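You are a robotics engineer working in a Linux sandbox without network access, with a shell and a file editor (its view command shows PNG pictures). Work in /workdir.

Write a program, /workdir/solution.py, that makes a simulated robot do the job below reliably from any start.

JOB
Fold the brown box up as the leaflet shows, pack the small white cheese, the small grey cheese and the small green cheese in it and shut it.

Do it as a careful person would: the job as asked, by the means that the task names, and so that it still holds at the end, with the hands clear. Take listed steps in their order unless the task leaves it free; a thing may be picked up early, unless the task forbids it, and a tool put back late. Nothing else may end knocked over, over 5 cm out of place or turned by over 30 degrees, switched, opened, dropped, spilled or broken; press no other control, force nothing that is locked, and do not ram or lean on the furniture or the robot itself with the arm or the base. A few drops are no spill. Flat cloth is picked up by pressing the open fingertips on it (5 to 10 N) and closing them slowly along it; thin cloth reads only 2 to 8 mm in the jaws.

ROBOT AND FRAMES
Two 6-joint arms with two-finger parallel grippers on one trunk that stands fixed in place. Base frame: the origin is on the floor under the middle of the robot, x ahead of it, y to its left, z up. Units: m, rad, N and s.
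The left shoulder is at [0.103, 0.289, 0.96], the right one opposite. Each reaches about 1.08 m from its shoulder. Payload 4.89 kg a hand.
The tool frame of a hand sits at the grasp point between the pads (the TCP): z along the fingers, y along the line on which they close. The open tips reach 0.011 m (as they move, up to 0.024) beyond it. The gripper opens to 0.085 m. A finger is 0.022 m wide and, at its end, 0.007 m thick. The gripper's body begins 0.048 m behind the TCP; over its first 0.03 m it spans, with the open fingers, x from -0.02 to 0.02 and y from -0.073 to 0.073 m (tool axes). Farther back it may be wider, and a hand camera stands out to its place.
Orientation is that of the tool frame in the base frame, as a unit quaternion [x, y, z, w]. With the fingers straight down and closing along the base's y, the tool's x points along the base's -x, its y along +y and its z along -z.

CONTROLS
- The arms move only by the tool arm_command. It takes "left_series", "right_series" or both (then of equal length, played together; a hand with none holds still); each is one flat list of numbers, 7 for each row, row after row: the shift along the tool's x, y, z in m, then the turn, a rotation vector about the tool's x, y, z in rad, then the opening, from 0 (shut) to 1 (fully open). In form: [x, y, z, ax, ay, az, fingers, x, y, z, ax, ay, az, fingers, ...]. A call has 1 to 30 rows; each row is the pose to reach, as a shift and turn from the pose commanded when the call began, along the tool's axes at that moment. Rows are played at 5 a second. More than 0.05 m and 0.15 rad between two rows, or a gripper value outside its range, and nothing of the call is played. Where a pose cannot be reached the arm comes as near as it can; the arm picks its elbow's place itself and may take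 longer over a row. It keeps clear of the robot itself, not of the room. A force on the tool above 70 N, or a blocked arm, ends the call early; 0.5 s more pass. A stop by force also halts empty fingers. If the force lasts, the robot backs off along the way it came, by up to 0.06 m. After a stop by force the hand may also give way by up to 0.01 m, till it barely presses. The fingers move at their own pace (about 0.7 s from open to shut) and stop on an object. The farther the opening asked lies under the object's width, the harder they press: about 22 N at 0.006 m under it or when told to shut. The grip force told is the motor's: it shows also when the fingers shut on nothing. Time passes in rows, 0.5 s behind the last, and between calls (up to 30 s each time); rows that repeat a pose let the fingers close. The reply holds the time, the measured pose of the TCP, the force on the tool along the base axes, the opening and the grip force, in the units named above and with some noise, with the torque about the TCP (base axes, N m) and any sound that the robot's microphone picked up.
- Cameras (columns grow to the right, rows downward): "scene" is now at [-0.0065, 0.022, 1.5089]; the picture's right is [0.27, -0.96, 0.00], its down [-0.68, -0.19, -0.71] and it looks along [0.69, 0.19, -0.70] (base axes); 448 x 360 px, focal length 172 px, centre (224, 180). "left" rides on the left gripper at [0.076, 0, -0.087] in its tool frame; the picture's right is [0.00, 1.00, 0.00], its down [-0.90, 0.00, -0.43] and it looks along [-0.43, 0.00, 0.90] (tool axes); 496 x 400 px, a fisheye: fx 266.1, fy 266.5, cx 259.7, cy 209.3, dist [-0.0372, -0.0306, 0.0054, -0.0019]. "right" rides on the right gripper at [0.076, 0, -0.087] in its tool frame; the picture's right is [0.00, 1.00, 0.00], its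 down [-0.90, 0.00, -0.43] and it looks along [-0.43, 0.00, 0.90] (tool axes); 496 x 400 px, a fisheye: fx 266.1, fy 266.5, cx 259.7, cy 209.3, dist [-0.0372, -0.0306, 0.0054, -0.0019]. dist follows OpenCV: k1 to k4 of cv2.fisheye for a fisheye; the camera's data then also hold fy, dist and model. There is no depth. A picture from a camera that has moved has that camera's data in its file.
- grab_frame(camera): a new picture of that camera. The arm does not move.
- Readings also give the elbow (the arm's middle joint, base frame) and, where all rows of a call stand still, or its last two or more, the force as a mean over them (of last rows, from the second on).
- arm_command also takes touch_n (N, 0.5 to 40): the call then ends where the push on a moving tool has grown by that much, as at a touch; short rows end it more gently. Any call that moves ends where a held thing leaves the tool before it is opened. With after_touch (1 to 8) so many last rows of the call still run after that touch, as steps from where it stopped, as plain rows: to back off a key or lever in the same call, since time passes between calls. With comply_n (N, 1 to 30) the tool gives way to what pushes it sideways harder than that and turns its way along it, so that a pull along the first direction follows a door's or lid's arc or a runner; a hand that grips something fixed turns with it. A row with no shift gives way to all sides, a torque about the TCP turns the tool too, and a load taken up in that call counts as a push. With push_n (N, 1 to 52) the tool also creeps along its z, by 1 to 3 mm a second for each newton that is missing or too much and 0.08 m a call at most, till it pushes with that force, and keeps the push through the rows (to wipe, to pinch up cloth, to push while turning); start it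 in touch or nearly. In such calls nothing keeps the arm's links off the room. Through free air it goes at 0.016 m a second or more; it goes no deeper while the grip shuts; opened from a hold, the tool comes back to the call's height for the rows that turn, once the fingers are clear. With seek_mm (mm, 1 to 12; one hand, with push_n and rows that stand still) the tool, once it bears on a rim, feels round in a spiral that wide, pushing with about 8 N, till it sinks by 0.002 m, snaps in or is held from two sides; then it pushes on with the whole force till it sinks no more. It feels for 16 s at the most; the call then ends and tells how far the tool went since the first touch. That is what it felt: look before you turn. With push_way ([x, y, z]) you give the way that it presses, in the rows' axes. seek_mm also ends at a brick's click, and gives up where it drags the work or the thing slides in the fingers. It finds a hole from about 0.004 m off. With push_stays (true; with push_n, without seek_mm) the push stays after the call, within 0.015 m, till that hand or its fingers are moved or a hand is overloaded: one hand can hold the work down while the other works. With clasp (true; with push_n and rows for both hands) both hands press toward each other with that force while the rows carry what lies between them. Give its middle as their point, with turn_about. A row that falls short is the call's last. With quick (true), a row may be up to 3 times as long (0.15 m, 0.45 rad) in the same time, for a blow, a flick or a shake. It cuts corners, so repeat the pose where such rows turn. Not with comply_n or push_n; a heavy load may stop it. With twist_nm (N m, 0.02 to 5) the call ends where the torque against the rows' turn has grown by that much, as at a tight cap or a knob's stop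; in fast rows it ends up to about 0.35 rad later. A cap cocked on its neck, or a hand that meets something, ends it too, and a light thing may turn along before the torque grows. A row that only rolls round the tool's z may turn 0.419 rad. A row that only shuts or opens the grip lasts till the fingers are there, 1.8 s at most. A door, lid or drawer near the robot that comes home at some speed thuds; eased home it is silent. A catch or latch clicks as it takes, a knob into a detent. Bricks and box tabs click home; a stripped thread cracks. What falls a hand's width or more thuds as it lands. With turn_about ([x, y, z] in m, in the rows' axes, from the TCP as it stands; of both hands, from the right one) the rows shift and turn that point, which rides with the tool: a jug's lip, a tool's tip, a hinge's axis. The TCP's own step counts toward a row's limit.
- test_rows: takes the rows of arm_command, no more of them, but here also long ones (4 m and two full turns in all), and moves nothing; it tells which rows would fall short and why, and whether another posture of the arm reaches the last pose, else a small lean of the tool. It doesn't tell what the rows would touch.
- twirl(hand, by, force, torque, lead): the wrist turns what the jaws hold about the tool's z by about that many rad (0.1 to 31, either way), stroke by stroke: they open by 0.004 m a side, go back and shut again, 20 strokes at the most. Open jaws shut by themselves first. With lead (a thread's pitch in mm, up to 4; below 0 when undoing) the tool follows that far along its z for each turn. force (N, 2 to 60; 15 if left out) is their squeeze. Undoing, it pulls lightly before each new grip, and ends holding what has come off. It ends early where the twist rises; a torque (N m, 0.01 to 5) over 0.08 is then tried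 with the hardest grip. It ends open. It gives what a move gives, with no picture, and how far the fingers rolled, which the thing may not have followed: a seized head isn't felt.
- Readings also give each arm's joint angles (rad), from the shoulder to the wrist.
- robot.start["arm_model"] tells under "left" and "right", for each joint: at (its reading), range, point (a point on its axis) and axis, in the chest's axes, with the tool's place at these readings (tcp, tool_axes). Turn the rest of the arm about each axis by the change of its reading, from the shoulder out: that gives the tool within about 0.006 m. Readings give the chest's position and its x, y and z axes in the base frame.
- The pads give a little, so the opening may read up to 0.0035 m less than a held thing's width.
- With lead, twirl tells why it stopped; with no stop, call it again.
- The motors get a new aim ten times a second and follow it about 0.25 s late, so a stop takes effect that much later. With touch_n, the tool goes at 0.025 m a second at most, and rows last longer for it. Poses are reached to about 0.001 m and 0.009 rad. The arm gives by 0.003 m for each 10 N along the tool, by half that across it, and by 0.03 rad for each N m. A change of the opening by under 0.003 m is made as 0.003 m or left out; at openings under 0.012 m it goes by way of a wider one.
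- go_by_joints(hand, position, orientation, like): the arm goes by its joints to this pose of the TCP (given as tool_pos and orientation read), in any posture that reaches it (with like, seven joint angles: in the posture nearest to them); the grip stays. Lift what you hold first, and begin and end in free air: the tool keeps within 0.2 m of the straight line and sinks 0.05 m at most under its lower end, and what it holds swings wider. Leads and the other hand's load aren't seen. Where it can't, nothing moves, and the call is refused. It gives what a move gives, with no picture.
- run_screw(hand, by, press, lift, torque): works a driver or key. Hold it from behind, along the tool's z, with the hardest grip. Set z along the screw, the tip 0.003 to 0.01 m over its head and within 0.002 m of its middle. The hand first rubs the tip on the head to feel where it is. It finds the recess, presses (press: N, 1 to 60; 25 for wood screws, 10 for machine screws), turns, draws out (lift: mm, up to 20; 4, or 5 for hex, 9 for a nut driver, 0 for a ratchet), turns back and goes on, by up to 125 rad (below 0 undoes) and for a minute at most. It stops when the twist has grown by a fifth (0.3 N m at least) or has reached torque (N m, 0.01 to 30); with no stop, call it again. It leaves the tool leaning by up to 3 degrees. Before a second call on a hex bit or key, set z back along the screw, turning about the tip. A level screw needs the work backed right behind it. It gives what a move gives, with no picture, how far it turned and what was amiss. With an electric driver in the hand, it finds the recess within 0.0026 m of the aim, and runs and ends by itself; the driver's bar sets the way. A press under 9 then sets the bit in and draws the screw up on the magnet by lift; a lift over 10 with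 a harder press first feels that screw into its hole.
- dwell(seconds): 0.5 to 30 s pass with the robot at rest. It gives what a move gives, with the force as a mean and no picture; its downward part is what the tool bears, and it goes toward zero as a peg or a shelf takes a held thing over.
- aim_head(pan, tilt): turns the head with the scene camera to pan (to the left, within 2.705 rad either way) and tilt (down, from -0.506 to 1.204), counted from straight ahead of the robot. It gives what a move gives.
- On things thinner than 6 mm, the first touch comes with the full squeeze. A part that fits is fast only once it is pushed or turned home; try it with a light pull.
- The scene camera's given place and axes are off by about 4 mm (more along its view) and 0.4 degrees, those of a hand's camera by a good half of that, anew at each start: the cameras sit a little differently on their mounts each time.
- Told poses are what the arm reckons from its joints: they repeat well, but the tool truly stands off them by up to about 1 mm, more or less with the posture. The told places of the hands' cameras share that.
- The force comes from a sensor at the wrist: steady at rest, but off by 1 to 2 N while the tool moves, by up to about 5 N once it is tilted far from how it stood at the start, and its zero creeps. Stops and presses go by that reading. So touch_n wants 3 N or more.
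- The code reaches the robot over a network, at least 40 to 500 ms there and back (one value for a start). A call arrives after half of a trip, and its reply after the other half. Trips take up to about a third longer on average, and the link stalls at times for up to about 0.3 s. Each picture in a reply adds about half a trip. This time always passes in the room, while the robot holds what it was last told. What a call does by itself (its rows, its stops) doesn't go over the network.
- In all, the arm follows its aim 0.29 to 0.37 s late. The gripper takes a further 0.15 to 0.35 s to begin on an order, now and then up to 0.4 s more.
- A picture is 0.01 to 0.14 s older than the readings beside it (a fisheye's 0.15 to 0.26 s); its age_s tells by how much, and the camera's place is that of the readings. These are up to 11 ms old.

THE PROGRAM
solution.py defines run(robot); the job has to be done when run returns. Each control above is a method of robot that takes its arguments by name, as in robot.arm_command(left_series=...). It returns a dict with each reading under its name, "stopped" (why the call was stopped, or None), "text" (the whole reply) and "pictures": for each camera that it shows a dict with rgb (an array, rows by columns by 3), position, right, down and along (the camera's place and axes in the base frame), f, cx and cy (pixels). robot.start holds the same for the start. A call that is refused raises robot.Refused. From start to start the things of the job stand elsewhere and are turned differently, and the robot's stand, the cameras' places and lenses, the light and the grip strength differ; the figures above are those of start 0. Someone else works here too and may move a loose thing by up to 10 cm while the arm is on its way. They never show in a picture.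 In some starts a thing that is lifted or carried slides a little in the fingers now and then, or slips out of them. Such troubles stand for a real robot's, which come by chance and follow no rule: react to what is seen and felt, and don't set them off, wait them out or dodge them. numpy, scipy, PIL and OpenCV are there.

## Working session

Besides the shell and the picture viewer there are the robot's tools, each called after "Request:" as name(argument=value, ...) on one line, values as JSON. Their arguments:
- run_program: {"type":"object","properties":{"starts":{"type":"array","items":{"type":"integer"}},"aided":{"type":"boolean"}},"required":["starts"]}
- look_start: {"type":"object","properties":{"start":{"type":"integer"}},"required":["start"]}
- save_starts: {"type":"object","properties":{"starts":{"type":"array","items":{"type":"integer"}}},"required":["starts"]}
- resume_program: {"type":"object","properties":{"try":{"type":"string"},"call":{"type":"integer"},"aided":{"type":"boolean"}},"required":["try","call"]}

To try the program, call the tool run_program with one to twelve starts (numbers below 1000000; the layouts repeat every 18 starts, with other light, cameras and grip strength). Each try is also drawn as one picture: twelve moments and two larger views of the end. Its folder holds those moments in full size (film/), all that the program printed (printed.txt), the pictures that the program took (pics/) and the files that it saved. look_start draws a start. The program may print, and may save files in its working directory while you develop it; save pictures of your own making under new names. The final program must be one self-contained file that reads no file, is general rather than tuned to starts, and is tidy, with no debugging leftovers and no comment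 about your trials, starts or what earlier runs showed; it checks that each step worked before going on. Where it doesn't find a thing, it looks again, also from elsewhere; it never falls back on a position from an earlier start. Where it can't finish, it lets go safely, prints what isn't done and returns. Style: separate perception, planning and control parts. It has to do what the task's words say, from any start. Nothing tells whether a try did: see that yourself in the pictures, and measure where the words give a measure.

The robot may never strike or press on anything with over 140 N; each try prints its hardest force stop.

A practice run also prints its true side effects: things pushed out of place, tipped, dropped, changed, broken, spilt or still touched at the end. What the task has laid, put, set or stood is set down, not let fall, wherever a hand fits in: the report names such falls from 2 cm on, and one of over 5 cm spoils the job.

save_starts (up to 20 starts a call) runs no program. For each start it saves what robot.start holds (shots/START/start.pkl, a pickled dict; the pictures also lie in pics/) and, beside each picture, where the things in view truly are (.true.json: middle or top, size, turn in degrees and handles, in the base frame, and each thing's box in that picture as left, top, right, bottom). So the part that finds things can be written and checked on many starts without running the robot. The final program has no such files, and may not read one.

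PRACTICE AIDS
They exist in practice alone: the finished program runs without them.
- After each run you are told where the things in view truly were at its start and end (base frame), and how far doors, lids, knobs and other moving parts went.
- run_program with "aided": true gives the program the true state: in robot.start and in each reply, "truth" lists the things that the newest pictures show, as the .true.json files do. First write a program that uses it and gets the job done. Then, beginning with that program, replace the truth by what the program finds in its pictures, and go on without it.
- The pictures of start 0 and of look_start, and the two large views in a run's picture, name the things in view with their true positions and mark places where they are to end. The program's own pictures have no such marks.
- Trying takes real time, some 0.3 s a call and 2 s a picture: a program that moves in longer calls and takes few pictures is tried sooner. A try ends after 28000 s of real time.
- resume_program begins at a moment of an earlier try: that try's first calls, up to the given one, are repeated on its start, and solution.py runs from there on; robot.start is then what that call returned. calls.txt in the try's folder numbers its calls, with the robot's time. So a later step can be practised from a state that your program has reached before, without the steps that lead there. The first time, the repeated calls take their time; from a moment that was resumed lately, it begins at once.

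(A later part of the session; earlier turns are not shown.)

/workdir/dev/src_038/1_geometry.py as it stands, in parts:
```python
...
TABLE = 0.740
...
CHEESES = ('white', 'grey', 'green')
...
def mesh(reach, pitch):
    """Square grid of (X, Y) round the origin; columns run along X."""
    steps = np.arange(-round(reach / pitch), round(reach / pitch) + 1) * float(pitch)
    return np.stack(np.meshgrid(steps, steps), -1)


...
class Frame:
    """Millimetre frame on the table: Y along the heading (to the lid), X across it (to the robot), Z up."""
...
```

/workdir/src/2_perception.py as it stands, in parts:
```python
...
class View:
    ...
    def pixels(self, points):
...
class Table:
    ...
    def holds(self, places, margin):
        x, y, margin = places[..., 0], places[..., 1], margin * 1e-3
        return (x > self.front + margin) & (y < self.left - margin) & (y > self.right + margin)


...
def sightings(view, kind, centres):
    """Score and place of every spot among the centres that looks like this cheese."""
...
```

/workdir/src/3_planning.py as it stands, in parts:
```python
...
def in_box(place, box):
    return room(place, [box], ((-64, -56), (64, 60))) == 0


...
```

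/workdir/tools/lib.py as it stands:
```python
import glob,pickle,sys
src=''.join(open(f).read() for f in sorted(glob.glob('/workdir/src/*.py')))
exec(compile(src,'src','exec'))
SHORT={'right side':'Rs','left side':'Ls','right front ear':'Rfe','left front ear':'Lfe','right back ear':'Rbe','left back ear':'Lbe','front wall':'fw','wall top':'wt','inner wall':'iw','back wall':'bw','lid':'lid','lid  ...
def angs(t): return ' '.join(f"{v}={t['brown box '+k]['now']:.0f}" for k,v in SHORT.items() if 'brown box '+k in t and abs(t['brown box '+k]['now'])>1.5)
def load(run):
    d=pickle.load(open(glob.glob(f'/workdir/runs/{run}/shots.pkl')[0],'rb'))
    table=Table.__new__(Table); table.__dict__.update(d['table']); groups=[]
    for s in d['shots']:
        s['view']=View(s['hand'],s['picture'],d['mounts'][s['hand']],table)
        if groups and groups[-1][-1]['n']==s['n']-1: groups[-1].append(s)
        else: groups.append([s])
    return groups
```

```bash
cd /workdir; for s in 24 33 35; do echo == $s; sed -n '/^== 4/,/^== 5/p' runs/040_start$s/log.txt | cut -c1-200 | sed -n '17,62p' | sed -E 's/Rfe=[0-9]+ Lfe=[0-9]+//'; done | head -110
```

```text
== 24
#110 201.8 roll_front:906 |L(40.3 -44.9 67.6) F(0 -2 3) g85/0.8 | Rs=76 Ls=76  fw=86 wt=3 iw=72 B(-0.7 1.4) -0.1
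#111 204.2 roll_front:907 |L(40.5 -67.4 59.6) F(1 -1 2) g38/0.7 | Rs=76 Ls=76  fw=88 wt=2 iw=69 B(-0.7 1.4) -0.1
#112 206.7 roll_front:908 |L(38.7 -69.1 57.7) F(5 -1 45) g28/14.5 | Rs=79 Ls=79  fw=91 wt=4 iw=92 B(-0.6 1.2) -0.1
#113 208.2 roll_front:911 |L(38.5 -71.2 56.6) F(6 -9 52) g26/18.8 | Rs=80 Ls=80  fw=91 wt=7 iw=94 B(-0.7 1.4) -0.1
#114 209.7 roll_front:911 |L(38.5 -74.5 56.6) F(9 -8 61) g20/22.1 | Rs=81 Ls=81  fw=91 wt=9 iw=96 B(-0.7 1.4) -0.1
#115 211.2 roll_front:911 |L(38.3 -76.6 56.3) F(9 -6 63) g18/24.8 | Rs=81 Ls=82  fw=91 wt=10 iw=102 B(-0.7 1.4) -0.1
#116 213.2 roll_front:914 |R(1.2 40.6 71.9) F(-0 1 1) g0/27.9 | Rs=82 Ls=82  fw=91 wt=14 iw=104 B(-0.7 1.6) -0.1
#117 215.2 press_wall_top:925 |R(-41.6 -77.8 62.5) F(-1 0 0) g0/27.7 | Rs=83 Ls=83  fw=91 wt=18 iw=105 B(-0.9 1.8) -0.1
#118 216.4 press_wall_top:927 touch_n=5 |R(-42.9 -77.6 57.5) F(-1 1 3) g0/27.7 | Rs=83 Ls=83  fw=91 wt=11 iw=98 B(-1.5 2.0) -0.1
#119 218.3 press_wall_top:930 push_n=25 |R(-42.8 -77.8 56.7) F(-3 -0 26) g0/24.9 | Rs=82 Ls=82  fw=90 wt=13 iw=95 B(-1.5 2.2) -0.1
#120 220.3 press_wall_top:930 push_n=40 |R(-42.9 -78.2 56.3) F(-2 2 40) g0/24.3 | Rs=82 Ls=82  fw=90 wt=16 iw=98 B(-1.5 2.0) -0.1
#121 221.6 press_wall_top:930 push_n=50 |R(-43.4 -78.9 57.6) F(2 -0 5) g0/27.4 | Rs=81 Ls=80  fw=88 wt=9 iw=92 B(-1.5 2.2) -0.1
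    >> stopped in row 4 (left hand): the held thing left the tool; the commanded pose is now the measured one
#122 222.9 press_wall_top:930 push_n=50 |R(-43.7 -78.0 56.7) F(-4 -0 33) g0/24.8 | Rs=80 Ls=80  fw=89 wt=11 iw=94 B(-1.5 2.4) -0.1
#123 224.8 press_wall_top:930 push_n=52 |R(-43.7 -78.2 56.3) F(-4 2 52) g0/25.0 | Rs=81 Ls=81  fw=89 wt=14 iw=94 B(-1.5 2.4) -0.1
#124 226.8 press_wall_top:930 push_n=52 |R(-43.6 -78.2 56.4) F(-4 2 52) g0/24.9 | Rs=81 Ls=81  fw=89 wt=15 iw=94 B(-1.5 2.4) -0.1
#125 228.5 press_wall_top:931 |L(37.1 -76.9 59.3) F(1 -1 1) g29/0.0 | Rs=81 Ls=81  fw=89 wt=16 iw=94 B(-1.5 2.2) -0.1
#126 230.8 press_wall_top:932 push_n=50 |R(-43.4 -78.6 56.1) F(-2 0 50) g0/25.1 | Rs=81 Ls=81  fw=89 wt=16 iw=95 B(-1.5 2.2) -0.1
#127 232.8 press_wall_top:933 |R(-38.0 -76.9 88.9) F(-1 1 -0) g0/27.4 | Rs=80 Ls=80  fw=85 wt=8 iw=92 B(1.1 4.0) -0.1
#128 234.4 press_wall_top:934 |R(-41.4 59.3 109.4) F(-1 0 0) g0/27.3 | Rs=80 Ls=80  fw=84 wt=8 iw=92 B(1.1 4.8) -0.1
#129 235.7 roll_front:916 |L(36.4 -77.5 143.1) F(0 -0 1) g29/0.1 | Rs=80 Ls=79  fw=51 wt=6 iw=72 B(0.9 15.4) 0.9
#130 240.7 locate_box:1127 |L(20.1 -119.1 215.0) F(-0 -0 0) g85/0.0 |R(21.4 199.7 214.0) F(-1 -0 1) g85/0.0 | Rs=80  fw=51 wt=6 iw=72 B(0.9 15.4) 0.9
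  FIT False before B(0.9 15.4) 0.9 after B(-1.4 -1.6) -0.2 
  SEEN {'front wall': 45, 'wall top': 25, 'inner wall': 70, 'near side': 78, 'far side': 78, 'near front ear': 84, 'far front ear': 84} true Rs=80  fw=51 wt=6 iw=72
#133 244.7 roll_front:897 |L(0.3 -198.3 100.8) F(-0 1 1) g0/28.0 |R(1.0 39.5 99.6) F(0 1 1) g0/28.0 | Rs=80 Ls=79  fw=51 wt=6 iw=72 B(-1.4 -1.6) -0.2
#134 246.0 hold_down:791 |R(0.9 39.4 11.6) F(-0 1 1) g0/27.9 | Rs=80 Ls=79  fw=51 wt=6 iw=72 B(-1.4 -1.6) -0.2
#135 247.3 hold_down:793 touch_n=4 |R(-0.2 39.8 5.9) F(-1 1 2) g0/24.9 | Rs=80 Ls=79  fw=51 wt=6 iw=72 B(-2.2 -1.6) -0.2
#136 249.3 hold_down:795 push_n=35 |R(0.0 39.8 5.3) F(-1 -2 35) g0/24.6 | Rs=80 Ls=79  fw=51 wt=6 iw=72 B(-2.2 -1.6) -0.2
#137 251.4 roll_front:905 |L(40.4 -99.2 32.7) F(0 0 1) g85/0.1 | Rs=80 Ls=79  fw=51 wt=6 iw=72 B(-2.2 -1.6) -0.2
#138 253.3 roll_front:906 |L(40.3 -45.7 69.0) F(-0 -1 2) g85/1.6 | Rs=79 Ls=79  fw=89 wt=6 iw=72 B(-2.2 -1.6) -0.2
#139 255.7 roll_front:907 |L(40.4 -68.3 60.9) F(2 -1 0) g38/1.2 | Rs=78 Ls=79  fw=90 wt=6 iw=72 B(-2.2 -1.2) -0.2
#140 259.0 roll_front:908 |L(39.4 -70.6 49.6) F(2 -0 28) g28/16.1 | Rs=81 Ls=81  fw=90 wt=6 iw=105 B(-2.2 -1.2) -0.2
#141 261.1 roll_front:911 |L(39.4 -71.2 44.5) F(2 -1 27) g27/19.4 | Rs=82 Ls=82  fw=90 wt=12 iw=111 B(-2.2 -1.2) -0.2
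#142 263.3 roll_front:911 |L(39.2 -73.4 40.7) F(1 2 27) g23/28.9 | Rs=84 Ls=84  fw=90 wt=16 iw=118 B(-2.2 -1.2) -0.2
#143 264.8 roll_front:911 |L(39.0 -74.7 37.4) F(0 9 23) g21/28.4 | Rs=85 Ls=85  fw=90 wt=23 iw=120 B(-2.2 -1.2) -0.2
#144 266.5 roll_front:914 |R(2.3 40.8 73.4) F(0 1 0) g0/28.4 | Rs=87 Ls=87  fw=90 wt=36 iw=125 B(-2.2 -1.6) -0.2
#145 268.5 press_wall_top:925 |R(-41.3 -78.7 62.3) F(-1 1 -0) g0/28.5 | Rs=87 Ls=87  fw=90 wt=51 iw=123 B(-2.2 -1.6) -0.2
#146 269.9 press_wall_top:927 touch_n=5 |R(-42.5 -78.5 55.1) F(-1 2 1) g0/27.8 | Rs=88 Ls=88  fw=90 wt=54 iw=121 B(-2.2 -1.4) -0.2
#147 271.8 press_wall_top:930 push_n=25 |R(-42.2 -78.2 53.6) F(-4 2 24) g0/24.6 | Rs=88 Ls=88  fw=90 wt=58 iw=120 B(-2.2 -1.6) -0.2
#148 273.7 press_wall_top:930 push_n=40 |R(-42.1 -77.2 50.9) F(-4 3 39) g0/24.8 | Rs=89 Ls=89  fw=90 wt=86 iw=94 B(-2.2 -1.4) -0.2
    >> heard: click, click
#149 275.6 press_wall_top:931 |L(39.4 -79.2 31.1) F(0 -1 0) g30/0.1 | Rs=89 Ls=89  fw=90 wt=90 iw=91 B(-2.2 -1.6) -0.2
#150 278.0 press_wall_top:932 push_n=50 |R(-41.6 -79.0 50.3) F(-6 2 50) g0/25.1 | Rs=90 Ls=90  fw=90 wt=92 iw=88 B(-1.6 -2.0) -0.2
#151 279.1 press_wall_top:933 |R(-36.5 -78.6 83.7) F(-1 1 -0) g0/28.0 | Rs=90 Ls=90  fw=89 wt=91 iw=88 B(2.4 -1.7) -0.2
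#152 281.5 press_wall_top:934 |R(-41.4 57.6 110.1) F(-1 0 0) g0/28.2 | Rs=90 Ls=90  fw=89 wt=91 iw=88 B(2.4 -1.7) -0.2
#153 282.6 roll_front:916 |L(39.1 -79.7 115.2) F(0 -1 1) g30/0.0 | Rs=90 Ls=90  fw=89 wt=91 iw=88 B(2.4 -1.7) -0.2
== 33
#136 232.1 roll_front:906 |L(40.2 -43.5 67.1) F(-1 -3 1) g85/0.1 | Rs=76 Ls=75  fw=86 wt=2 iw=72 B(-0.5 2.4) 0.7
#137 234.4 roll_front:907 |L(40.6 -66.0 59.5) F(0 -2 1) g38/0.0 | Rs=76 Ls=76  fw=88 iw=69 B(-0.5 2.4) 0.7
#138 236.9 roll_front:908 |L(39.0 -66.4 58.1) F(5 0 45) g28/14.7 | Rs=79 Ls=79  fw=91 wt=3 iw=92 B(-0.7 2.4) 0.7
#139 238.3 roll_front:911 |L(38.8 -69.3 56.8) F(5 -7 53) g28/20.2 | Rs=80 Ls=80  fw=91 wt=6 iw=94 B(-0.7 2.4) 0.7
#140 239.8 roll_front:911 |L(38.5 -72.7 56.7) F(8 -7 60) g20/22.0 | Rs=81 Ls=81  fw=91 wt=9 iw=95 B(-0.7 2.4) 0.7
#141 241.3 roll_front:911 |L(38.7 -74.8 57.3) F(9 -5 65) g14/21.6 | Rs=81 Ls=82  fw=91 wt=10 iw=100 B(-0.7 2.4) 0.7
#142 243.3 roll_front:914 |R(1.6 40.9 71.4) F(1 0 -1) g0/31.3 | Rs=82 Ls=82  fw=91 wt=12 iw=103 B(-0.7 2.4) 0.7
#143 245.9 press_wall_top:925 |R(-41.5 -76.1 62.4) F(-0 -1 -0) g0/31.8 | Rs=82 Ls=83  fw=91 wt=16 iw=105 B(-1.3 2.6) 0.7
#144 247.1 press_wall_top:927 touch_n=5 |R(-43.5 -75.9 57.8) F(-0 -1 2) g0/31.3 | Rs=82 Ls=82  fw=90 wt=8 iw=98 B(-1.7 3.0) 0.7
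#145 249.0 press_wall_top:930 push_n=25 |R(-43.2 -75.9 57.1) F(-3 -1 25) g0/32.7 | Rs=81 Ls=81  fw=90 wt=9 iw=98 B(-1.7 3.0) 0.7
#146 250.9 press_wall_top:930 push_n=40 |R(-43.4 -76.7 56.8) F(-2 -1 39) g0/32.8 | Rs=81 Ls=81  fw=90 wt=11 iw=100 B(-1.7 3.0) 0.7
#147 252.8 press_wall_top:930 push_n=50 |R(-43.3 -77.3 56.7) F(-4 -2 50) g0/32.8 | Rs=81 Ls=81  fw=89 wt=12 iw=100 B(-1.5 3.0) 0.7
#148 254.7 press_wall_top:930 push_n=52 |R(-43.1 -77.4 56.6) F(-3 -1 54) g0/33.1 | Rs=81 Ls=81  fw=89 wt=13 iw=100 B(-1.5 3.0) 0.7
#149 256.6 press_wall_top:930 push_n=52 |R(-43.0 -77.5 56.5) F(-3 -2 52) g0/33.3 | Rs=81 Ls=81  fw=89 wt=13 iw=100 B(-1.5 2.8) 0.7
#150 258.7 press_wall_top:931 |L(37.9 -74.4 60.1) F(-0 -1 -0) g30/0.1 | Rs=81 Ls=81  fw=89 wt=13 iw=100 B(-1.5 2.8) 0.7
#151 261.0 press_wall_top:932 push_n=50 |R(-42.9 -77.2 56.5) F(-0 -1 51) g0/33.1 | Rs=81 Ls=81  fw=89 wt=13 iw=100 B(-1.5 2.8) 0.7
#152 262.9 press_wall_top:933 |R(-36.7 -76.1 89.6) F(-0 -1 -1) g0/32.0 | Rs=80 Ls=80  fw=84 wt=6 iw=94 B(1.1 5.6) 0.7
#153 264.4 press_wall_top:934 |R(-41.6 60.8 109.4) F(0 0 -1) g0/31.6 | Rs=80 Ls=80  fw=82 wt=6 iw=94 B(1.0 6.4) 0.7
#154 265.5 roll_front:916 |L(37.0 -75.2 140.6) F(-0 -1 -1) g30/0.1 | Rs=80 Ls=79  fw=51 wt=4 iw=73 B(1.0 7.2) 0.7
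#155 269.8 locate_box:1127 |L(19.7 -120.4 215.3) F(-1 -0 0) g85/0.1 |R(20.3 199.6 215.2) F(1 0 -0) g85/0.1 | Rs=80  fw=51 wt=4 iw=73 B(1.0 7.3) 0.7
  FIT False before B(1.0 7.3) 0.7 after B(-2.0 -0.6) 0.0 
  SEEN {'front wall': 45, 'wall top': 25, 'inner wall': 70, 'near side': 78, 'far side': 78, 'near front ear': 84, 'far front ear': 84} true Rs=80  fw=51 wt=4 iw=73
#158 274.6 roll_front:897 |L(0.7 -198.4 101.1) F(-0 -1 0) g0/34.4 |R(-0.3 40.1 99.9) F(0 1 -0) g0/33.4 | Rs=80 Ls=79  fw=51 wt=4 iw=73 B(-2.0 -0.7) 0.0
#159 275.9 hold_down:791 |R(-0.2 40.1 11.5) F(1 2 -1) g0/33.7 | Rs=80 Ls=79  fw=51 wt=4 iw=73 B(-2.0 -0.7) 0.0
#160 277.1 hold_down:793 touch_n=4 |R(-0.1 40.2 6.5) F(-0 0 1) g0/33.0 | Rs=80 Ls=79  fw=51 wt=4 iw=73 B(-2.0 -0.7) 0.0
#161 279.0 hold_down:795 push_n=35 |R(0.0 40.1 5.6) F(3 -5 36) g0/32.6 | Rs=80 Ls=79  fw=51 wt=4 iw=73 B(-2.0 -0.7) 0.0
#162 281.9 roll_front:905 |L(40.1 -99.6 32.0) F(-1 -1 0) g85/0.1 | Rs=80 Ls=79  fw=51 wt=4 iw=73 B(-2.0 -0.7) 0.0
#163 283.8 roll_front:906 |L(40.7 -45.5 68.7) F(-1 -2 1) g85/0.0 | Rs=78 Ls=78  fw=87 wt=4 iw=72 B(-2.0 -0.7) 0.0
#164 286.1 roll_front:907 |L(40.4 -68.5 60.6) F(-0 -1 0) g38/0.7 | Rs=78 Ls=78  fw=88 wt=4 iw=72 B(-2.0 -0.5) 0.0
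#165 288.6 roll_front:908 |L(39.3 -67.8 54.0) F(3 4 34) g29/19.8 | Rs=79 Ls=79  fw=90 wt=5 iw=97 B(-2.0 -0.1) 0.0
#166 290.7 roll_front:911 |L(39.3 -69.2 48.2) F(3 2 34) g28/22.5 | Rs=81 Ls=81  fw=90 wt=7 iw=107 B(-2.0 -0.1) 0.0
#167 292.8 roll_front:911 |L(39.0 -71.1 44.5) F(1 6 34) g24/33.6 | Rs=83 Ls=83  fw=90 wt=11 iw=115 B(-2.0 -0.3) 0.0
#168 294.3 roll_front:911 |L(38.9 -72.2 41.5) F(-0 12 30) g22/34.6 | Rs=84 Ls=84  fw=90 wt=17 iw=118 B(-2.0 -0.5) 0.0
#169 296.0 roll_front:914 |R(2.7 41.3 73.5) F(0 1 -1) g0/34.3 | Rs=86 Ls=86  fw=90 wt=28 iw=120 B(-1.8 -0.5) 0.0
#170 298.5 press_wall_top:925 |R(-42.2 -78.3 61.8) F(-0 -0 -1) g0/33.7 | Rs=87 Ls=87  fw=90 wt=51 iw=122 B(-1.8 -0.5) 0.0
#171 299.8 press_wall_top:927 touch_n=5 |R(-42.2 -77.8 55.3) F(-0 0 1) g0/33.8 | Rs=88 Ls=88  fw=90 wt=54 iw=121 B(-1.8 -0.5) 0.0
#172 301.7 press_wall_top:930 push_n=25 |R(-42.4 -78.2 54.1) F(-2 2 24) g0/32.9 | Rs=88 Ls=88  fw=90 wt=58 iw=120 B(-1.8 -0.5) 0.0
#173 303.6 press_wall_top:930 push_n=40 |R(-42.3 -77.5 51.0) F(-2 6 41) g0/32.3 | Rs=89 Ls=89  fw=90 wt=88 iw=93 B(-1.8 -0.7) 0.0
    >> heard: click, click
#174 305.5 press_wall_top:931 |L(39.0 -77.7 31.9) F(-0 -0 -0) g30/0.1 | Rs=89 Ls=89  fw=90 wt=90 iw=90 B(-1.8 -0.9) 0.0
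#175 307.8 press_wall_top:932 push_n=50 |R(-42.1 -79.2 50.4) F(-3 2 51) g0/32.5 | Rs=90 Ls=90  fw=90 wt=93 iw=87 B(-1.8 -1.1) 0.0
#176 308.8 press_wall_top:933 |R(-36.7 -78.6 81.5) F(-0 -1 -2) g0/33.8 | Rs=90 Ls=90  fw=89 wt=92 iw=87 B(1.6 -1.3) 0.0
#177 310.4 press_wall_top:934 |R(-42.3 58.6 110.9) F(-0 0 -1) g0/34.2 | Rs=90 Ls=90  fw=89 wt=92 iw=87 B(1.6 -1.3) 0.0
#178 311.5 roll_front:916 |L(39.0 -78.5 115.9) F(-1 0 -0) g30/0.1 | Rs=90 Ls=90  fw=89 wt=92 iw=87 B(1.6 -1.3) 0.0
#179 316.5 locate_box:1127 |L(20.0 -119.3 215.6) F(-0 -0 0) g85/0.1 |R(18.5 199.7 217.2) F(-0 -0 -1) g85/0.1 | Rs=90  fw=89 wt=92 iw=87 B(1.7 -1.1) 0.0
  FIT False before B(1.7 -1.1) 0.0 after B(1.6 -0.8) 0.7 
== 35
#123 230.9 roll_front:906 |L(39.8 -43.1 67.1) F(0 -3 1) g85/1.2 | Rs=76 Ls=75  fw=87 wt=3 iw=72 B(-1.4 2.9) -0.4
#124 233.3 roll_front:907 |L(39.7 -65.7 60.1) F(-0 -3 1) g39/1.1 | Rs=76 Ls=76  fw=87 wt=2 iw=70 B(-1.4 2.9) -0.4
#125 236.5 roll_front:908 |L(37.8 -67.4 57.0) F(1 -2 44) g31/16.9 | Rs=79 Ls=80  fw=91 wt=8 iw=89 B(-1.4 2.7) -0.4
#126 238.1 roll_front:911 |L(37.3 -69.6 54.6) F(2 -8 48) g32/22.2 | Rs=80 Ls=81  fw=91 wt=12 iw=92 B(-1.4 2.9) -0.4
#127 240.2 roll_front:911 |L(36.6 -74.0 47.5) F(-1 -8 40) g38/18.3 | Rs=83 Ls=83  fw=91 wt=22 iw=105 B(-1.4 2.9) -0.4
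#128 241.8 roll_front:911 |L(36.4 -74.7 44.5) F(-2 -3 38) g38/16.8 | Rs=84 Ls=84  fw=91 wt=31 iw=105 B(-1.4 2.9) -0.4
!! roll_front: the inner wall does not roll over
#129 245.1 withdraw:778 |L(36.9 -74.6 51.0) F(-0 0 2) g52/0.1 | Rs=83 Ls=83  fw=81 wt=17 iw=94 B(-1.4 2.7) -0.4
#130 246.5 withdraw:781 |L(61.6 -76.5 133.1) F(-0 1 0) g52/0.1 | Rs=80 Ls=79  fw=52 wt=13 iw=73 B(-1.4 2.7) -0.4
#131 247.9 withdraw:781 |R(3.3 72.0 92.1) F(0 -0 -1) g0/17.3 | Rs=80 Ls=79  fw=51 wt=13 iw=73 B(0.8 4.9) -0.4
#132 252.1 locate_box:1127 |L(19.1 -120.4 214.6) F(0 0 -0) g85/0.0 |R(19.3 199.8 214.8) F(-0 -0 -0) g85/0.1 | Rs=80  fw=51 wt=13 iw=73 B(0.8 5.0) -0.4
  FIT False before B(0.8 5.0) -0.4 after B(-3.0 -0.2) -0.9 
  SEEN {'front wall': 45, 'wall top': 25, 'inner wall': 70, 'near side': 78, 'far side': 78, 'near front ear': 84, 'far front ear': 84} true Rs=80  fw=51 wt=13 iw=73
#135 256.4 roll_front:897 |L(-0.1 -198.9 99.7) F(-0 0 0) g0/23.0 |R(0.2 39.4 99.5) F(0 0 -0) g0/20.8 | Rs=80 Ls=79  fw=51 wt=13 iw=73 B(-3.0 -0.3) -0.9
#136 257.8 hold_down:791 |R(-0.4 39.8 11.7) F(0 -0 -0) g0/21.4 | Rs=80 Ls=79  fw=51 wt=13 iw=73 B(-3.0 -0.3) -0.9
```

```bash
cd /workdir; for r in runs/039_* runs/040_*; do echo -n "$r: "; grep -B1 -E 'carry_cheese:10(2[0-9]|1[0-9]) ' $r/log.txt | grep grip_cheese | grep -oE 'g[0-9]+/[0-9.]+' | tr '\n' ' '; echo; done; grep -A8 -E 'grip_cheese.*g5[0-9]/[1-9][0-9]' runs/040_start20/log.txt | cut -c1-100 | head -40; cat runs/040_start18/printed.txt | head -30; ls runs/040_start18
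```

```text
runs/039_start11: g52/2.1 g51/9.9 g52/1.9 g51/10.0 g52/2.3 g52/2.0 
runs/039_start14: g52/3.4 g52/2.8 g52/2.2 
runs/039_start15: g52/2.3 g52/2.2 g52/2.8 g52/1.5 g52/8.7 
runs/039_start16: g52/2.8 g52/2.5 g52/2.0 g52/1.9 g52/2.8 
runs/039_start17: g52/2.8 g52/2.5 g52/10.6 g52/1.8 g52/3.2 
runs/039_start26: g51/10.2 g52/2.7 g51/10.7 g52/3.2 g52/2.3 g52/2.2 g51/10.7 g51/11.1 g52/10.9 g52/1.5 g52/2.1 g52/2.4 
runs/039_start3: g52/2.0 g52/2.0 g52/3.2 g51/10.9 g52/1.8 
runs/039_start4: g52/2.6 g52/1.8 g52/3.8 g52/2.2 
runs/039_start5: g52/2.4 g52/3.1 g51/13.9 g52/4.1 g51/2.0 g52/3.1 
runs/039_start9: g51/7.7 g52/8.0 g51/8.2 g52/1.5 
runs/040_start18: g52/1.9 g52/2.7 g52/3.3 g52/23.9 g52/2.2 g52/3.1 
runs/040_start19: 
runs/040_start20: g52/2.3 g52/3.4 g52/1.5 g52/2.6 g52/2.9 
runs/040_start24: g52/1.8 g52/2.5 g52/3.2 g52/2.8 
runs/040_start25: g52/2.9 g52/3.7 g52/3.1 g52/3.1 
runs/040_start26: g52/10.6 g52/11.2 g51/10.5 
runs/040_start28: g52/8.4 g51/8.8 g52/2.0 
runs/040_start30: g52/1.8 g52/3.5 g52/2.2 g52/1.5 g52/3.1 
runs/040_start31: g52/2.5 g52/3.7 g52/3.5 g52/3.7 g52/3.4 g52/3.8 
runs/040_start33: g52/3.0 g52/3.0 g52/3.9 g52/3.8 g52/3.4 
runs/040_start34: g52/2.1 g52/1.8 g52/1.9 g52/2.2 g52/6.9 
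runs/040_start35: g52/2.2 g52/1.6 g52/1.6 g52/2.1 g52/2.0 
shift_cheese: the jaws missed the white cheese
pack_cheese: the cheese slipped out of the jaws
done Rs=89 Rfe=90 Lfe=90 Rbe=89 fw=89 wt=90 iw=90 bw=87 lid=93 flap=86 Rw=88
calls.txt
film
film.png
log.txt
pics
printed.txt
shots.pkl
solution.py
state1.pkl
state10.pkl
state2.pkl
state3.pkl
state4.pkl
state5.pkl
state6.pkl
state7.pkl
state8.pkl
state9.pkl
```

```bash
cd /workdir; cat tools/dry.py; python3 tools/dry.py 8 1 2>&1 | tail -40
```

```text
"""kinematic dry run of solution.py: reach, hand-hand clearance, table clearance"""
import sys,pickle,json,glob,numpy as np
sys.path.insert(0,'/workdir/tools')
from kin import *
def seg(a,b,r):
    n=max(2,int(np.linalg.norm(b-a)/0.015)+1); return [(*(a+(b-a)*t),r) for t in np.linspace(0,1,n)]
def tipr(gap): return (np.sqrt(57.5**2-(37-(85.4-gap)/2)**2)-33)*1e-3
def spheres(arm,q,gap):
    p,R,P,A=arm.fk(q); S={}
    lat=P[4]-P[3]; lat/=np.linalg.norm(lat); z=R[:,2]; wc=P[5]-0.1*z
    up=P[2]+lat*0.131
    S['upper']=seg(P[1],up,0.05); S['elbow']=seg(up+lat*0.02,P[2],0.065); S['fore']=seg(P[2],P[3],0.042)
    d=(wc-P[4])/np.linalg.norm(wc-P[4])
    S['w1']=seg(P[3]-lat*0.02,P[4],0.043); S['w2']=seg(P[4]-0.025*d,wc,0.043); S['w3']=seg(wc-0.025*z,P[5],0.043)
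    S['palm']=seg(P[5],p-0.085*z,0.04)
    S['cam']=seg(p+R@[0.04,0,-0.115],p+R@[0.082,0,-0.102],0.024)
    t=tipr(gap); g=gap*5e-4; F=[]
    for s in (1,-1):
        for x in (-0.007,0.007):
            F+=seg(p+R@[x,s*(g+0.004),t-0.004],p+R@[x,s*(g+0.004),t-0.035],0.004)
            F+=seg(p+R@[x,s*(g+0.008),t-0.037],p+R@[x,s*(g+0.022),t-0.05],0.009)
            F+=seg(p+R@[x,s*(g+0.022),t-0.05],p+R@[x,s*0.05,-0.08],0.01)
    S['finger']=F
    names=[k for k,v in S.items() for _ in v]
    return np.array([x for v in S.values() for x in v]),names
class Fake:
    class Refused(Exception): pass
    def __init__(s,start=14,box=None,init=None,verbose=True):
        d=pickle.load(open(f'/workdir/shots/{start}/start.pkl','rb')); s.arms=arms(start); s.verbose=verbose
        th={}
        for f in glob.glob(f'/workdir/shots/{start}/pics/*.true.json'):
            for t in json.load(open(f))['things']:
                if 'moves' not in t: th[t['name']]=t
        if box: th['brown box'].update(centre=[box[0],box[1],0.741],yaw=box[2])
        s.truth=list(th.values()); s.d=d; s.t=0; s.n=0
        s.q={h:a.at.copy() for h,a in s.arms.items()}; s.gap={h:85. for h in s.q}
        s.cmd={h:s.arms[h].fk(s.q[h])[:2] for h in s.q}; s.start=s.reply(); s.worst=[0,1,1]; s.tag=''; s.per={}
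    def place(s,folder,call):
        pass
    def reply(s,stopped=None):
        r=dict(s.d); r.update(clock=s.t,stopped=stopped,text='',truth=s.truth)
        for h in s.q:
            p,R=s.cmd[h]
            r[h+'_tool_pos']=list(p); r[h+'_orientation']=list(Rot.from_matrix(R).as_quat()); r[h+'_finger_gap']=s.gap[h]*1e-3; r[h+'_ft_force']=[0,0,0]; r[h+'_finger_force']=6
            r[h+'_joint angles']=[*s.q[h][:2],0,*s.q[h][2:]]
        return r
    def dwell(s,seconds): s.t+=seconds; s.n+=1; return s.reply()
    def aim_head(s,**k): return s.reply()
    def grab_frame(s,camera): s.n+=1; s.t+=0.5; return s.reply()
    def arm_command(s,left_series=None,right_series=None,**kw):
        ser={h:np.reshape(v,(-1,7)) for h,v in (('left',left_series),('right',right_series)) if v is not None}
        n=len(next(iter(ser.values()))); assert n<=30; c0=dict(s.cmd); s.n+=1; s.t+=n*0.2+0.8
        import inspect; fr=[f for f in inspect.stack(0)[1:] if f.function not in ('move','stay','lift','look')][0]
        if 'touch_n' in kw and fr.function in ('feel_hinge','hold_down','slide_blank','press_wall_top'):
            ser={h:v*([0.5 if kw['touch_n']>=4 else 0.76]*6+[1]) for h,v in ser.items()}
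        we=(0,''); wc=(1,''); wt=(1,''); wl=(9,'')
        for k in range(n):
            for h,v in ser.items():
                p=c0[h][0]+c0[h][1]@v[k,:3]; R=c0[h][1]@Rot.from_rotvec(v[k,3:6]).as_matrix()
                assert np.linalg.norm(p-s.cmd[h][0])<=0.0501 and Rot.from_matrix(R@s.cmd[h][1].T).magnitude()<=0.1501
                s.cmd[h]=(p,R); s.gap[h]=v[k,6]*85; a=s.arms[h]
                s.q[h],e=a.ik(p,R,s.q[h]); we=max(we,(e,h))
                m=np.minimum(s.q[h]-a.rng[:,0],a.rng[:,1]-s.q[h]); wl=min(wl,(m.min(),f'{h[0]}{m.argmin()}'))
            (A,an),(B,bn)=[spheres(s.arms[h],s.q[h],s.gap[h]) for h in ('left','right')]
            D=np.linalg.norm(A[:,None,:3]-B[None,:,:3],axis=2)-A[:,3:]-B[:,3]; i,j=np.unravel_index(D.argmin(),D.shape)
            wc=min(wc,(D.min(),an[i]+'/'+bn[j]))
            for X,nm,h in ((A,an,'L'),(B,bn,'R')):
                z=np.where((X[:,0]>0.56)&(np.array(nm)!='finger'),X[:,2]-X[:,3]-0.74,1); wt=min(wt,(z.min(),h+nm[z.argmin()]))
        bad=we[0]>3e-4 or wc[0]<0.015 or wt[0]<0.01 or wl[0]<0.15
        s.worst=[max(s.worst[0],we[0]),min(s.worst[1],wc[0]),min(s.worst[2],wt[0])]
        if s.verbose>1 or (bad and s.verbose):
            print(f'#{s.n} {fr.function}:{fr.lineno} ik {we[0]*1e3:.1f}{we[1][:1]} clear {wc[0]*1e3:.0f} {wc[1]} table {wt[0]*1e3:.0f} {wt[1]} limit {wl[0]:.2f} {wl[1]}',file=sys.stderr)
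        r=s.reply('as much as was asked' if 'touch_n' in kw and fr.function!='grip_cheese' else None); r['text']='click' if 'push_n' in kw else ''; s.per[fr.function]=s.per.get(fr.function,0)+n*0.2+0.8; return r

EDGES={0:(.624,.549,-.535),1:(.632,.55,-.583),2:(.64,.399,-.749),3:(.582,.501,-.553),4:(.586,.551,-.569),5:(.634,.454,-.747),6:(.58,.452,-.658),7:(.632,.498,-.605),8:(.636,.404,-.704),9:(.586,.502,-.654),10:(.58,.553,-.636),11:(.578,.399,-.655),12:(.588,.403,-.839),13:(.58,.35,-.777),14:(.588,.497,-.688),15:(.578,.4,-.629),16:(.59,.453,-.788),17:(.594,.348,-.833)}
def dry(start,v,steps):
    src=''.join(open(f).read() for f in sorted(glob.glob('/workdir/src/*.py')))
    src=src.replace('if not clasped','if False').replace('@ hinge.out > 3','@ hinge.out > -99')
    g={'__name__':'sol'}; exec(compile(src,'solution.py','exec'),g)
    f=Fake(start,verbose=v); th={t['name']:t for t in f.truth}; b=th['brown box']
    W={'box':g['Frame'](*b['centre'][:2],np.radians(b['yaw']+90)),**{k:np.array(th[f'small {k} cheese']['centre'][:2]) for k in g['CHEESES']}}
    class V:
        def __init__(s,*a): pass
    def tinit(s,views): s.front,s.left,s.right=EDGES[start]
    g['Table'].__init__=tinit
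    sb,cc=g['slide_blank'],g['carry_cheese']
    def sb2(a,box,goal): sb(a,box,goal); W['box']=goal
    def cc2(a,hand,so,ta,tilt,h):
        place,target=so[0],ta[0]; cc(a,hand,so,ta,tilt,h); k=min(g['CHEESES'],key=lambda k:np.linalg.norm(W[k]-place)); W[k]=target
        if not h: print(f'   {hand} {k} {place.round(2)}->{target.round(2)} tilt {tilt:.0f}',file=sys.stderr)
    def lk(views,box,angles,states): return states[0]
    g.update(View=V,search_box=lambda *a:W['box'],fit_box=lambda *a,**k:W['box'],likeliest=lk,find_cheese=lambda v,k,*a:W[k],covered_places=lambda *a:np.zeros((0,2)),slide_blank=sb2,carry_cheese=cc2)
    job=g['Job'](f)
    for name,step in job.steps()[:steps]:
        step()
    print('start',start,'calls',f.n,'time',round(f.t),'worst',np.round(np.array(f.worst)*1e3,1),{k:round(t) for k,t in f.per.items()} if v>1 or steps>5 else '',file=sys.stderr)
if __name__=='__main__':
    for s in (range(18) if sys.argv[1]=='all' else map(int,sys.argv[1].split(','))):
        dry(s,int(sys.argv[2]) if len(sys.argv)>2 else 1,int(sys.argv[3]) if len(sys.argv)>3 else 99)
   right white [0.88 0.2 ]->[ 0.7  -0.46] tilt 31
   right grey [1.   0.02]->[ 0.96 -0.2 ] tilt 35
   left green [0.99 0.12]->[ 0.85 -0.22] tilt 28
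#143 press_wall_top:933 ik 0.1l clear 40 w2/w3 table 88 Rpalm limit 0.13 l2
start 8 calls 279 time 508 worst [ 0.1 27.4 38.5] {'find_things': 4, 'locate_box': 81, 'shift_cheese': 9, 'pick_cheese': 19, 'grip_cheese': 22, 'carry_cheese': 48, 'slide_blank': 15, 'raise_side': 8, 'hold_down': 37, 'feel_hinge': 27, 'pry': 17, 'raise_panel': 26, 'fold_ears': 34, 'roll_front': 21, 'crease_inner_wall': 4, 'press_wall_top': 14, 'raise_lid_edge': 15, 'raise_back': 20, 'shut_lid': 24}
```

```bash
cd /workdir; cat > /tmp/a.py <<'E'
exec(open('/workdir/tools/lib.py').read())
G=load('040_start19')
ims=[]
for g in G:
    if g[0]['n']<189 or g[0]['n']>212: continue
    for s in g:
        v=s['view']; im=np.ascontiguousarray(v.picture['rgb'][...,::-1]).copy()
        c=(np.array([0.85,0])+mesh(600,4)*1e-3).reshape(-1,2); c=c[v.table.holds(c,0)&(c[:,0]<v.table.front+0.55)]
        out=[]
        for k in CHEESES:
            for sc,p in sightings(v,k,c):
                px=v.pixels(np.array([[*p,TABLE+0.018]]))[0]; cv2.circle(im,tuple(int(x) for x in px),10,(0,0,255),1); out.append((k,round(sc,2),p.round(3)))
        print(s['n'],s['where'],out); ims.append(im)
print([t for k,t in G[0][0]['truth'].items() if 'cheese' in k])
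cv2.imwrite('/workdir/view/a.png',np.vstack([np.hstack(ims[:3]),np.hstack(ims[3:6])]))
E
python3 /tmp/a.py
```

```text
190 locate_box [('white', np.float64(0.88), array([0.676, 0.324])), ('white', np.float64(0.72), array([ 1.087, -0.17 ])), ('white', np.float64(0.73), array([ 0.874, -0.176])), ('white', np.float64(0.63), array([1.083, 0.027])), ('white', np.float64(0.59), array([0.886, 0.194])), ('white', np.float64(0.57), array([ 1.149, -0.071])), ('white', np.float64(0.59), array([0.899, 0.292])), ('white', np.float64(0.57), array([ 1.106, -0.089])), ('white', np.float64(0.58), array([ 1.086, -0.105])), ('grey', np.float64(0.74), array([0.924, 0.364])), ('green', np.float64(0.82), array([0.93 , 0.252]))]
192 pick_cheese [('white', np.float64(0.98), array([0.674, 0.325])), ('white', np.float64(0.73), array([0.874, 0.506])), ('white', np.float64(0.65), array([0.833, 0.024])), ('white', np.float64(0.63), array([0.658, 0.505])), ('white', np.float64(0.59), array([0.65 , 0.073])), ('white', np.float64(0.71), array([0.651, 0.379])), ('white', np.float64(0.56), array([0.65 , 0.105])), ('white', np.float64(0.55), array([0.65 , 0.152])), ('white', np.float64(0.55), array([0.881, 0.31 ])), ('white', np.float64(0.57), array([0.651, 0.272])), ('grey', np.float64(0.8), array([0.923, 0.362])), ('green', np.float64(0.77), array([0.929, 0.249]))]
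202 locate_box [('white', np.float64(0.95), array([0.718, 0.375])), ('white', np.float64(0.73), array([ 1.09 , -0.175])), ('white', np.float64(0.73), array([ 0.873, -0.177])), ('white', np.float64(0.67), array([1.083, 0.027])), ('white', np.float64(0.57), array([ 1.105, -0.09 ])), ('white', np.float64(0.56), array([0.885, 0.194])), ('white', np.float64(0.56), array([ 1.086, -0.106])), ('grey', np.float64(0.77), array([0.924, 0.364])), ('green', np.float64(0.77), array([0.929, 0.252]))]
204 pick_cheese [('white', np.float64(0.7), array([ 1.076, -0.22 ])), ('white', np.float64(0.58), array([ 1.102, -0.04 ]))]
207 locate_box [('white', np.float64(0.95), array([0.718, 0.375])), ('white', np.float64(0.74), array([ 0.874, -0.178])), ('white', np.float64(0.71), array([ 1.088, -0.17 ])), ('white', np.float64(0.66), array([ 1.11 , -0.189])), ('white', np.float64(0.66), array([1.084, 0.029])), ('white', np.float64(0.57), array([0.898, 0.293])), ('white', np.float64(0.59), array([0.885, 0.193])), ('white', np.float64(0.55), array([ 1.106, -0.09 ])), ('grey', np.float64(0.77), array([0.923, 0.364])), ('green', np.float64(0.79), array([0.929, 0.252]))]
209 pick_cheese [('white', np.float64(0.67), array([ 1.075, -0.221])), ('white', np.float64(0.56), array([ 0.889, -0.182])), ('white', np.float64(0.56), array([ 0.875, -0.145]))]
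212 locate_box [('white', np.float64(0.94), array([0.718, 0.376])), ('white', np.float64(0.73), array([ 1.087, -0.17 ])), ('white', np.float64(0.71), array([ 0.874, -0.176])), ('white', np.float64(0.67), array([1.085, 0.029])), ('white', np.float64(0.6), array([0.886, 0.196])), ('white', np.float64(0.56), array([ 1.15 , -0.072])), ('white', np.float64(0.56), array([0.898, 0.293])), ('white', np.float64(0.56), array([ 1.087, -0.105])), ('white', np.float64(0.56), array([ 1.083, -0.041])), ('grey', np.float64(0.76), array([0.924, 0.364])), ('green', np.float64(0.74), array([0.929, 0.253]))]
[{'name': 'small white cheese', 'centre': [0.675, 0.325, 0.749], 'size': [0.054, 0.054, 0.018], 'yaw': 68.0, 'tilt': 0, 'foot_top_z': [0.74, 0.758]}, {'name': 'small grey cheese', 'centre': [0.921, 0.363, 0.749], 'size': [0.054, 0.054, 0.018], 'yaw': 90.0, 'tilt': 0, 'foot_top_z': [0.74, 0.758]}, {'name': 'small green cheese', 'centre': [0.927, 0.251, 0.749], 'size': [0.054, 0.054, 0.018], 'yaw': 88.0, 'tilt': 0, 'foot_top_z': [0.74, 0.758]}]
```

View /workdir/view/a.png

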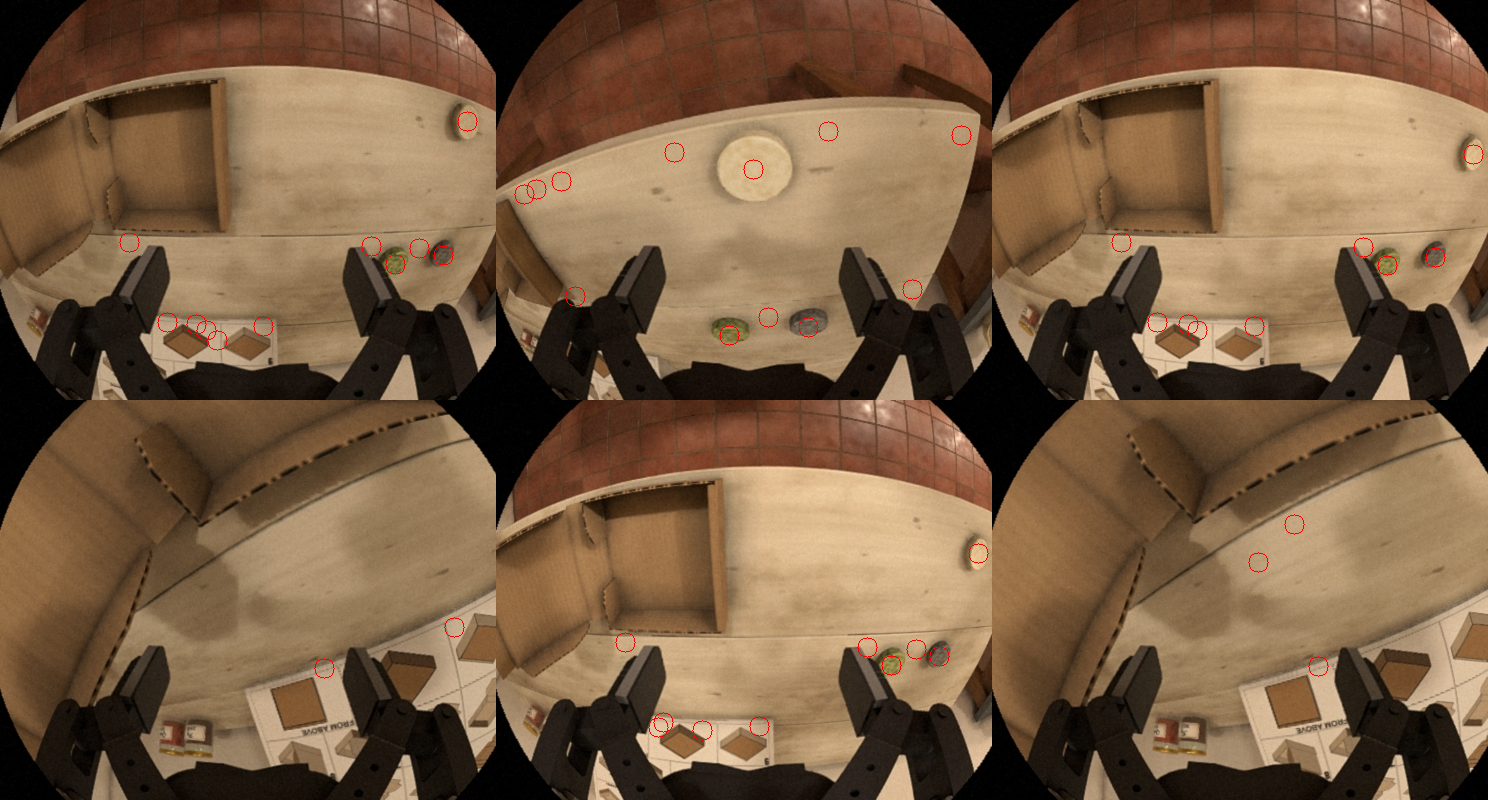

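```bash
cd /workdir; cat > tools/scores.py <<'E'
exec(open('/workdir/tools/lib.py').read())
import os,collections
R=[]
for run in sorted(sum((glob.glob(f'/workdir/runs/{p}*') for p in sys.argv[1:]),[])):
    if not os.path.exists(run+'/shots.pkl'): continue
    G=load(os.path.basename(run)); th={}
    for g in G:
        for s in g:
            th.update(s['truth']); v=s['view']
            T={k:np.array(th[f'small {k} cheese']['centre']) for k in CHEESES if f'small {k} cheese' in th}
            if s['where']=='pick_cheese':
                eye=v.place; d=v.axes[:,2]; 
                k=min(T,key=lambda k:np.linalg.norm(T[k][:2]-(eye+d*(TABLE-eye[2])/d[2])[:2])); todo=[(k,T[k][:2],130)]
            elif s['where']=='locate_box' and s['angles'].get('back wall',0)>20 and s['angles'].get('lid',0)<70:
                todo=[(k,np.array(s['box'][:2]),90) for k in T]
            else: continue
            for k,near,reach in todo:
                c=(near+mesh(reach,4)*1e-3).reshape(-1,2); c=c[v.table.holds(c,0)]
                S=list(sightings(v,k,c))
                if reach==90:
                    b=Frame(*s['box']); S=[x for x in S if in_box(x[1],b)]
                    if not in_box(T[k][:2],b): T2=None
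                    else: T2=T[k]
                else: T2=T[k]
                tr=[sc for sc,p in S if T2 is not None and np.linalg.norm(p-T2[:2])<0.012]
                fa=[sc for sc,p in S if all(np.linalg.norm(p-t[:2])>0.03 for t in T.values())]
                R.append((s['where'],k,os.path.basename(run),s['n'],None if T2 is None else max(tr,default=0),max(fa,default=0)))
for w in ('pick_cheese','locate_box'):
    for k in CHEESES:
        r=[x for x in R if x[0]==w and x[1]==k]
        t=sorted((round(float(x[4]),2),x[2],x[3]) for x in r if x[4] is not None); f=sorted(((round(float(x[5]),2),x[2],x[3]) for x in r),reverse=True)
        print(w,k,len(t),'true lowest',t[:5],'median',t[len(t)//2][0],'\n    false highest',f[:5])
E
python3 tools/scores.py 038 039 040
```

```text
pick_cheese white 35 true lowest [(0.97, '040_start18', 18), (0.97, '040_start18', 235), (0.98, '039_start26', 18), (0.98, '039_start3', 236), (0.98, '040_start19', 192)] median 1.0 
    false highest [(0.72, '039_start16', 236), (0.71, '040_start19', 192), (0.68, '040_start18', 31), (0.67, '039_start4', 18), (0.64, '040_start20', 18)]
pick_cheese grey 36 true lowest [(0.91, '040_start24', 247), (0.91, '040_start31', 245), (0.92, '039_start11', 273), (0.92, '039_start17', 32), (0.92, '039_start17', 253)] median 0.93 
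    false highest [(0.0, '040_start35', 250), (0.0, '040_start35', 31), (0.0, '040_start34', 232), (0.0, '040_start34', 18), (0.0, '040_start33', 272)]
pick_cheese green 48 true lowest [(0.0, '040_start19', 204), (0.0, '040_start19', 209), (0.0, '040_start19', 214), (0.0, '040_start19', 225), (0.0, '040_start19', 230)] median 0.95 
    false highest [(0.0, '040_start35', 264), (0.0, '040_start35', 18), (0.0, '040_start34', 246), (0.0, '040_start34', 49), (0.0, '040_start33', 286)]
locate_box white 88 true lowest [(1.0, '038_start1', 204), (1.0, '038_start1', 218), (1.0, '038_start1', 232), (1.0, '038_start10', 229), (1.0, '038_start10', 243)] median 1.0 
    false highest [(0.0, '040_start35', 276), (0.0, '040_start35', 262), (0.0, '040_start35', 248), (0.0, '040_start35', 234), (0.0, '040_start34', 259)]
locate_box grey 58 true lowest [(0.82, '040_start25', 283), (0.83, '038_start7', 243), (0.84, '038_start1', 232), (0.84, '039_start9', 268), (0.84, '040_start18', 291)] median 0.93 
    false highest [(0.0, '040_start35', 276), (0.0, '040_start35', 262), (0.0, '040_start35', 248), (0.0, '040_start35', 234), (0.0, '040_start34', 259)]
locate_box green 29 true lowest [(0.89, '038_start6', 253), (0.89, '040_start24', 273), (0.9, '038_start1', 232), (0.9, '038_start10', 257), (0.9, '038_start15', 293)] median 0.91 
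    false highest [(0.0, '040_start35', 276), (0.0, '040_start35', 262), (0.0, '040_start35', 248), (0.0, '040_start35', 234), (0.0, '040_start34', 259)]
```

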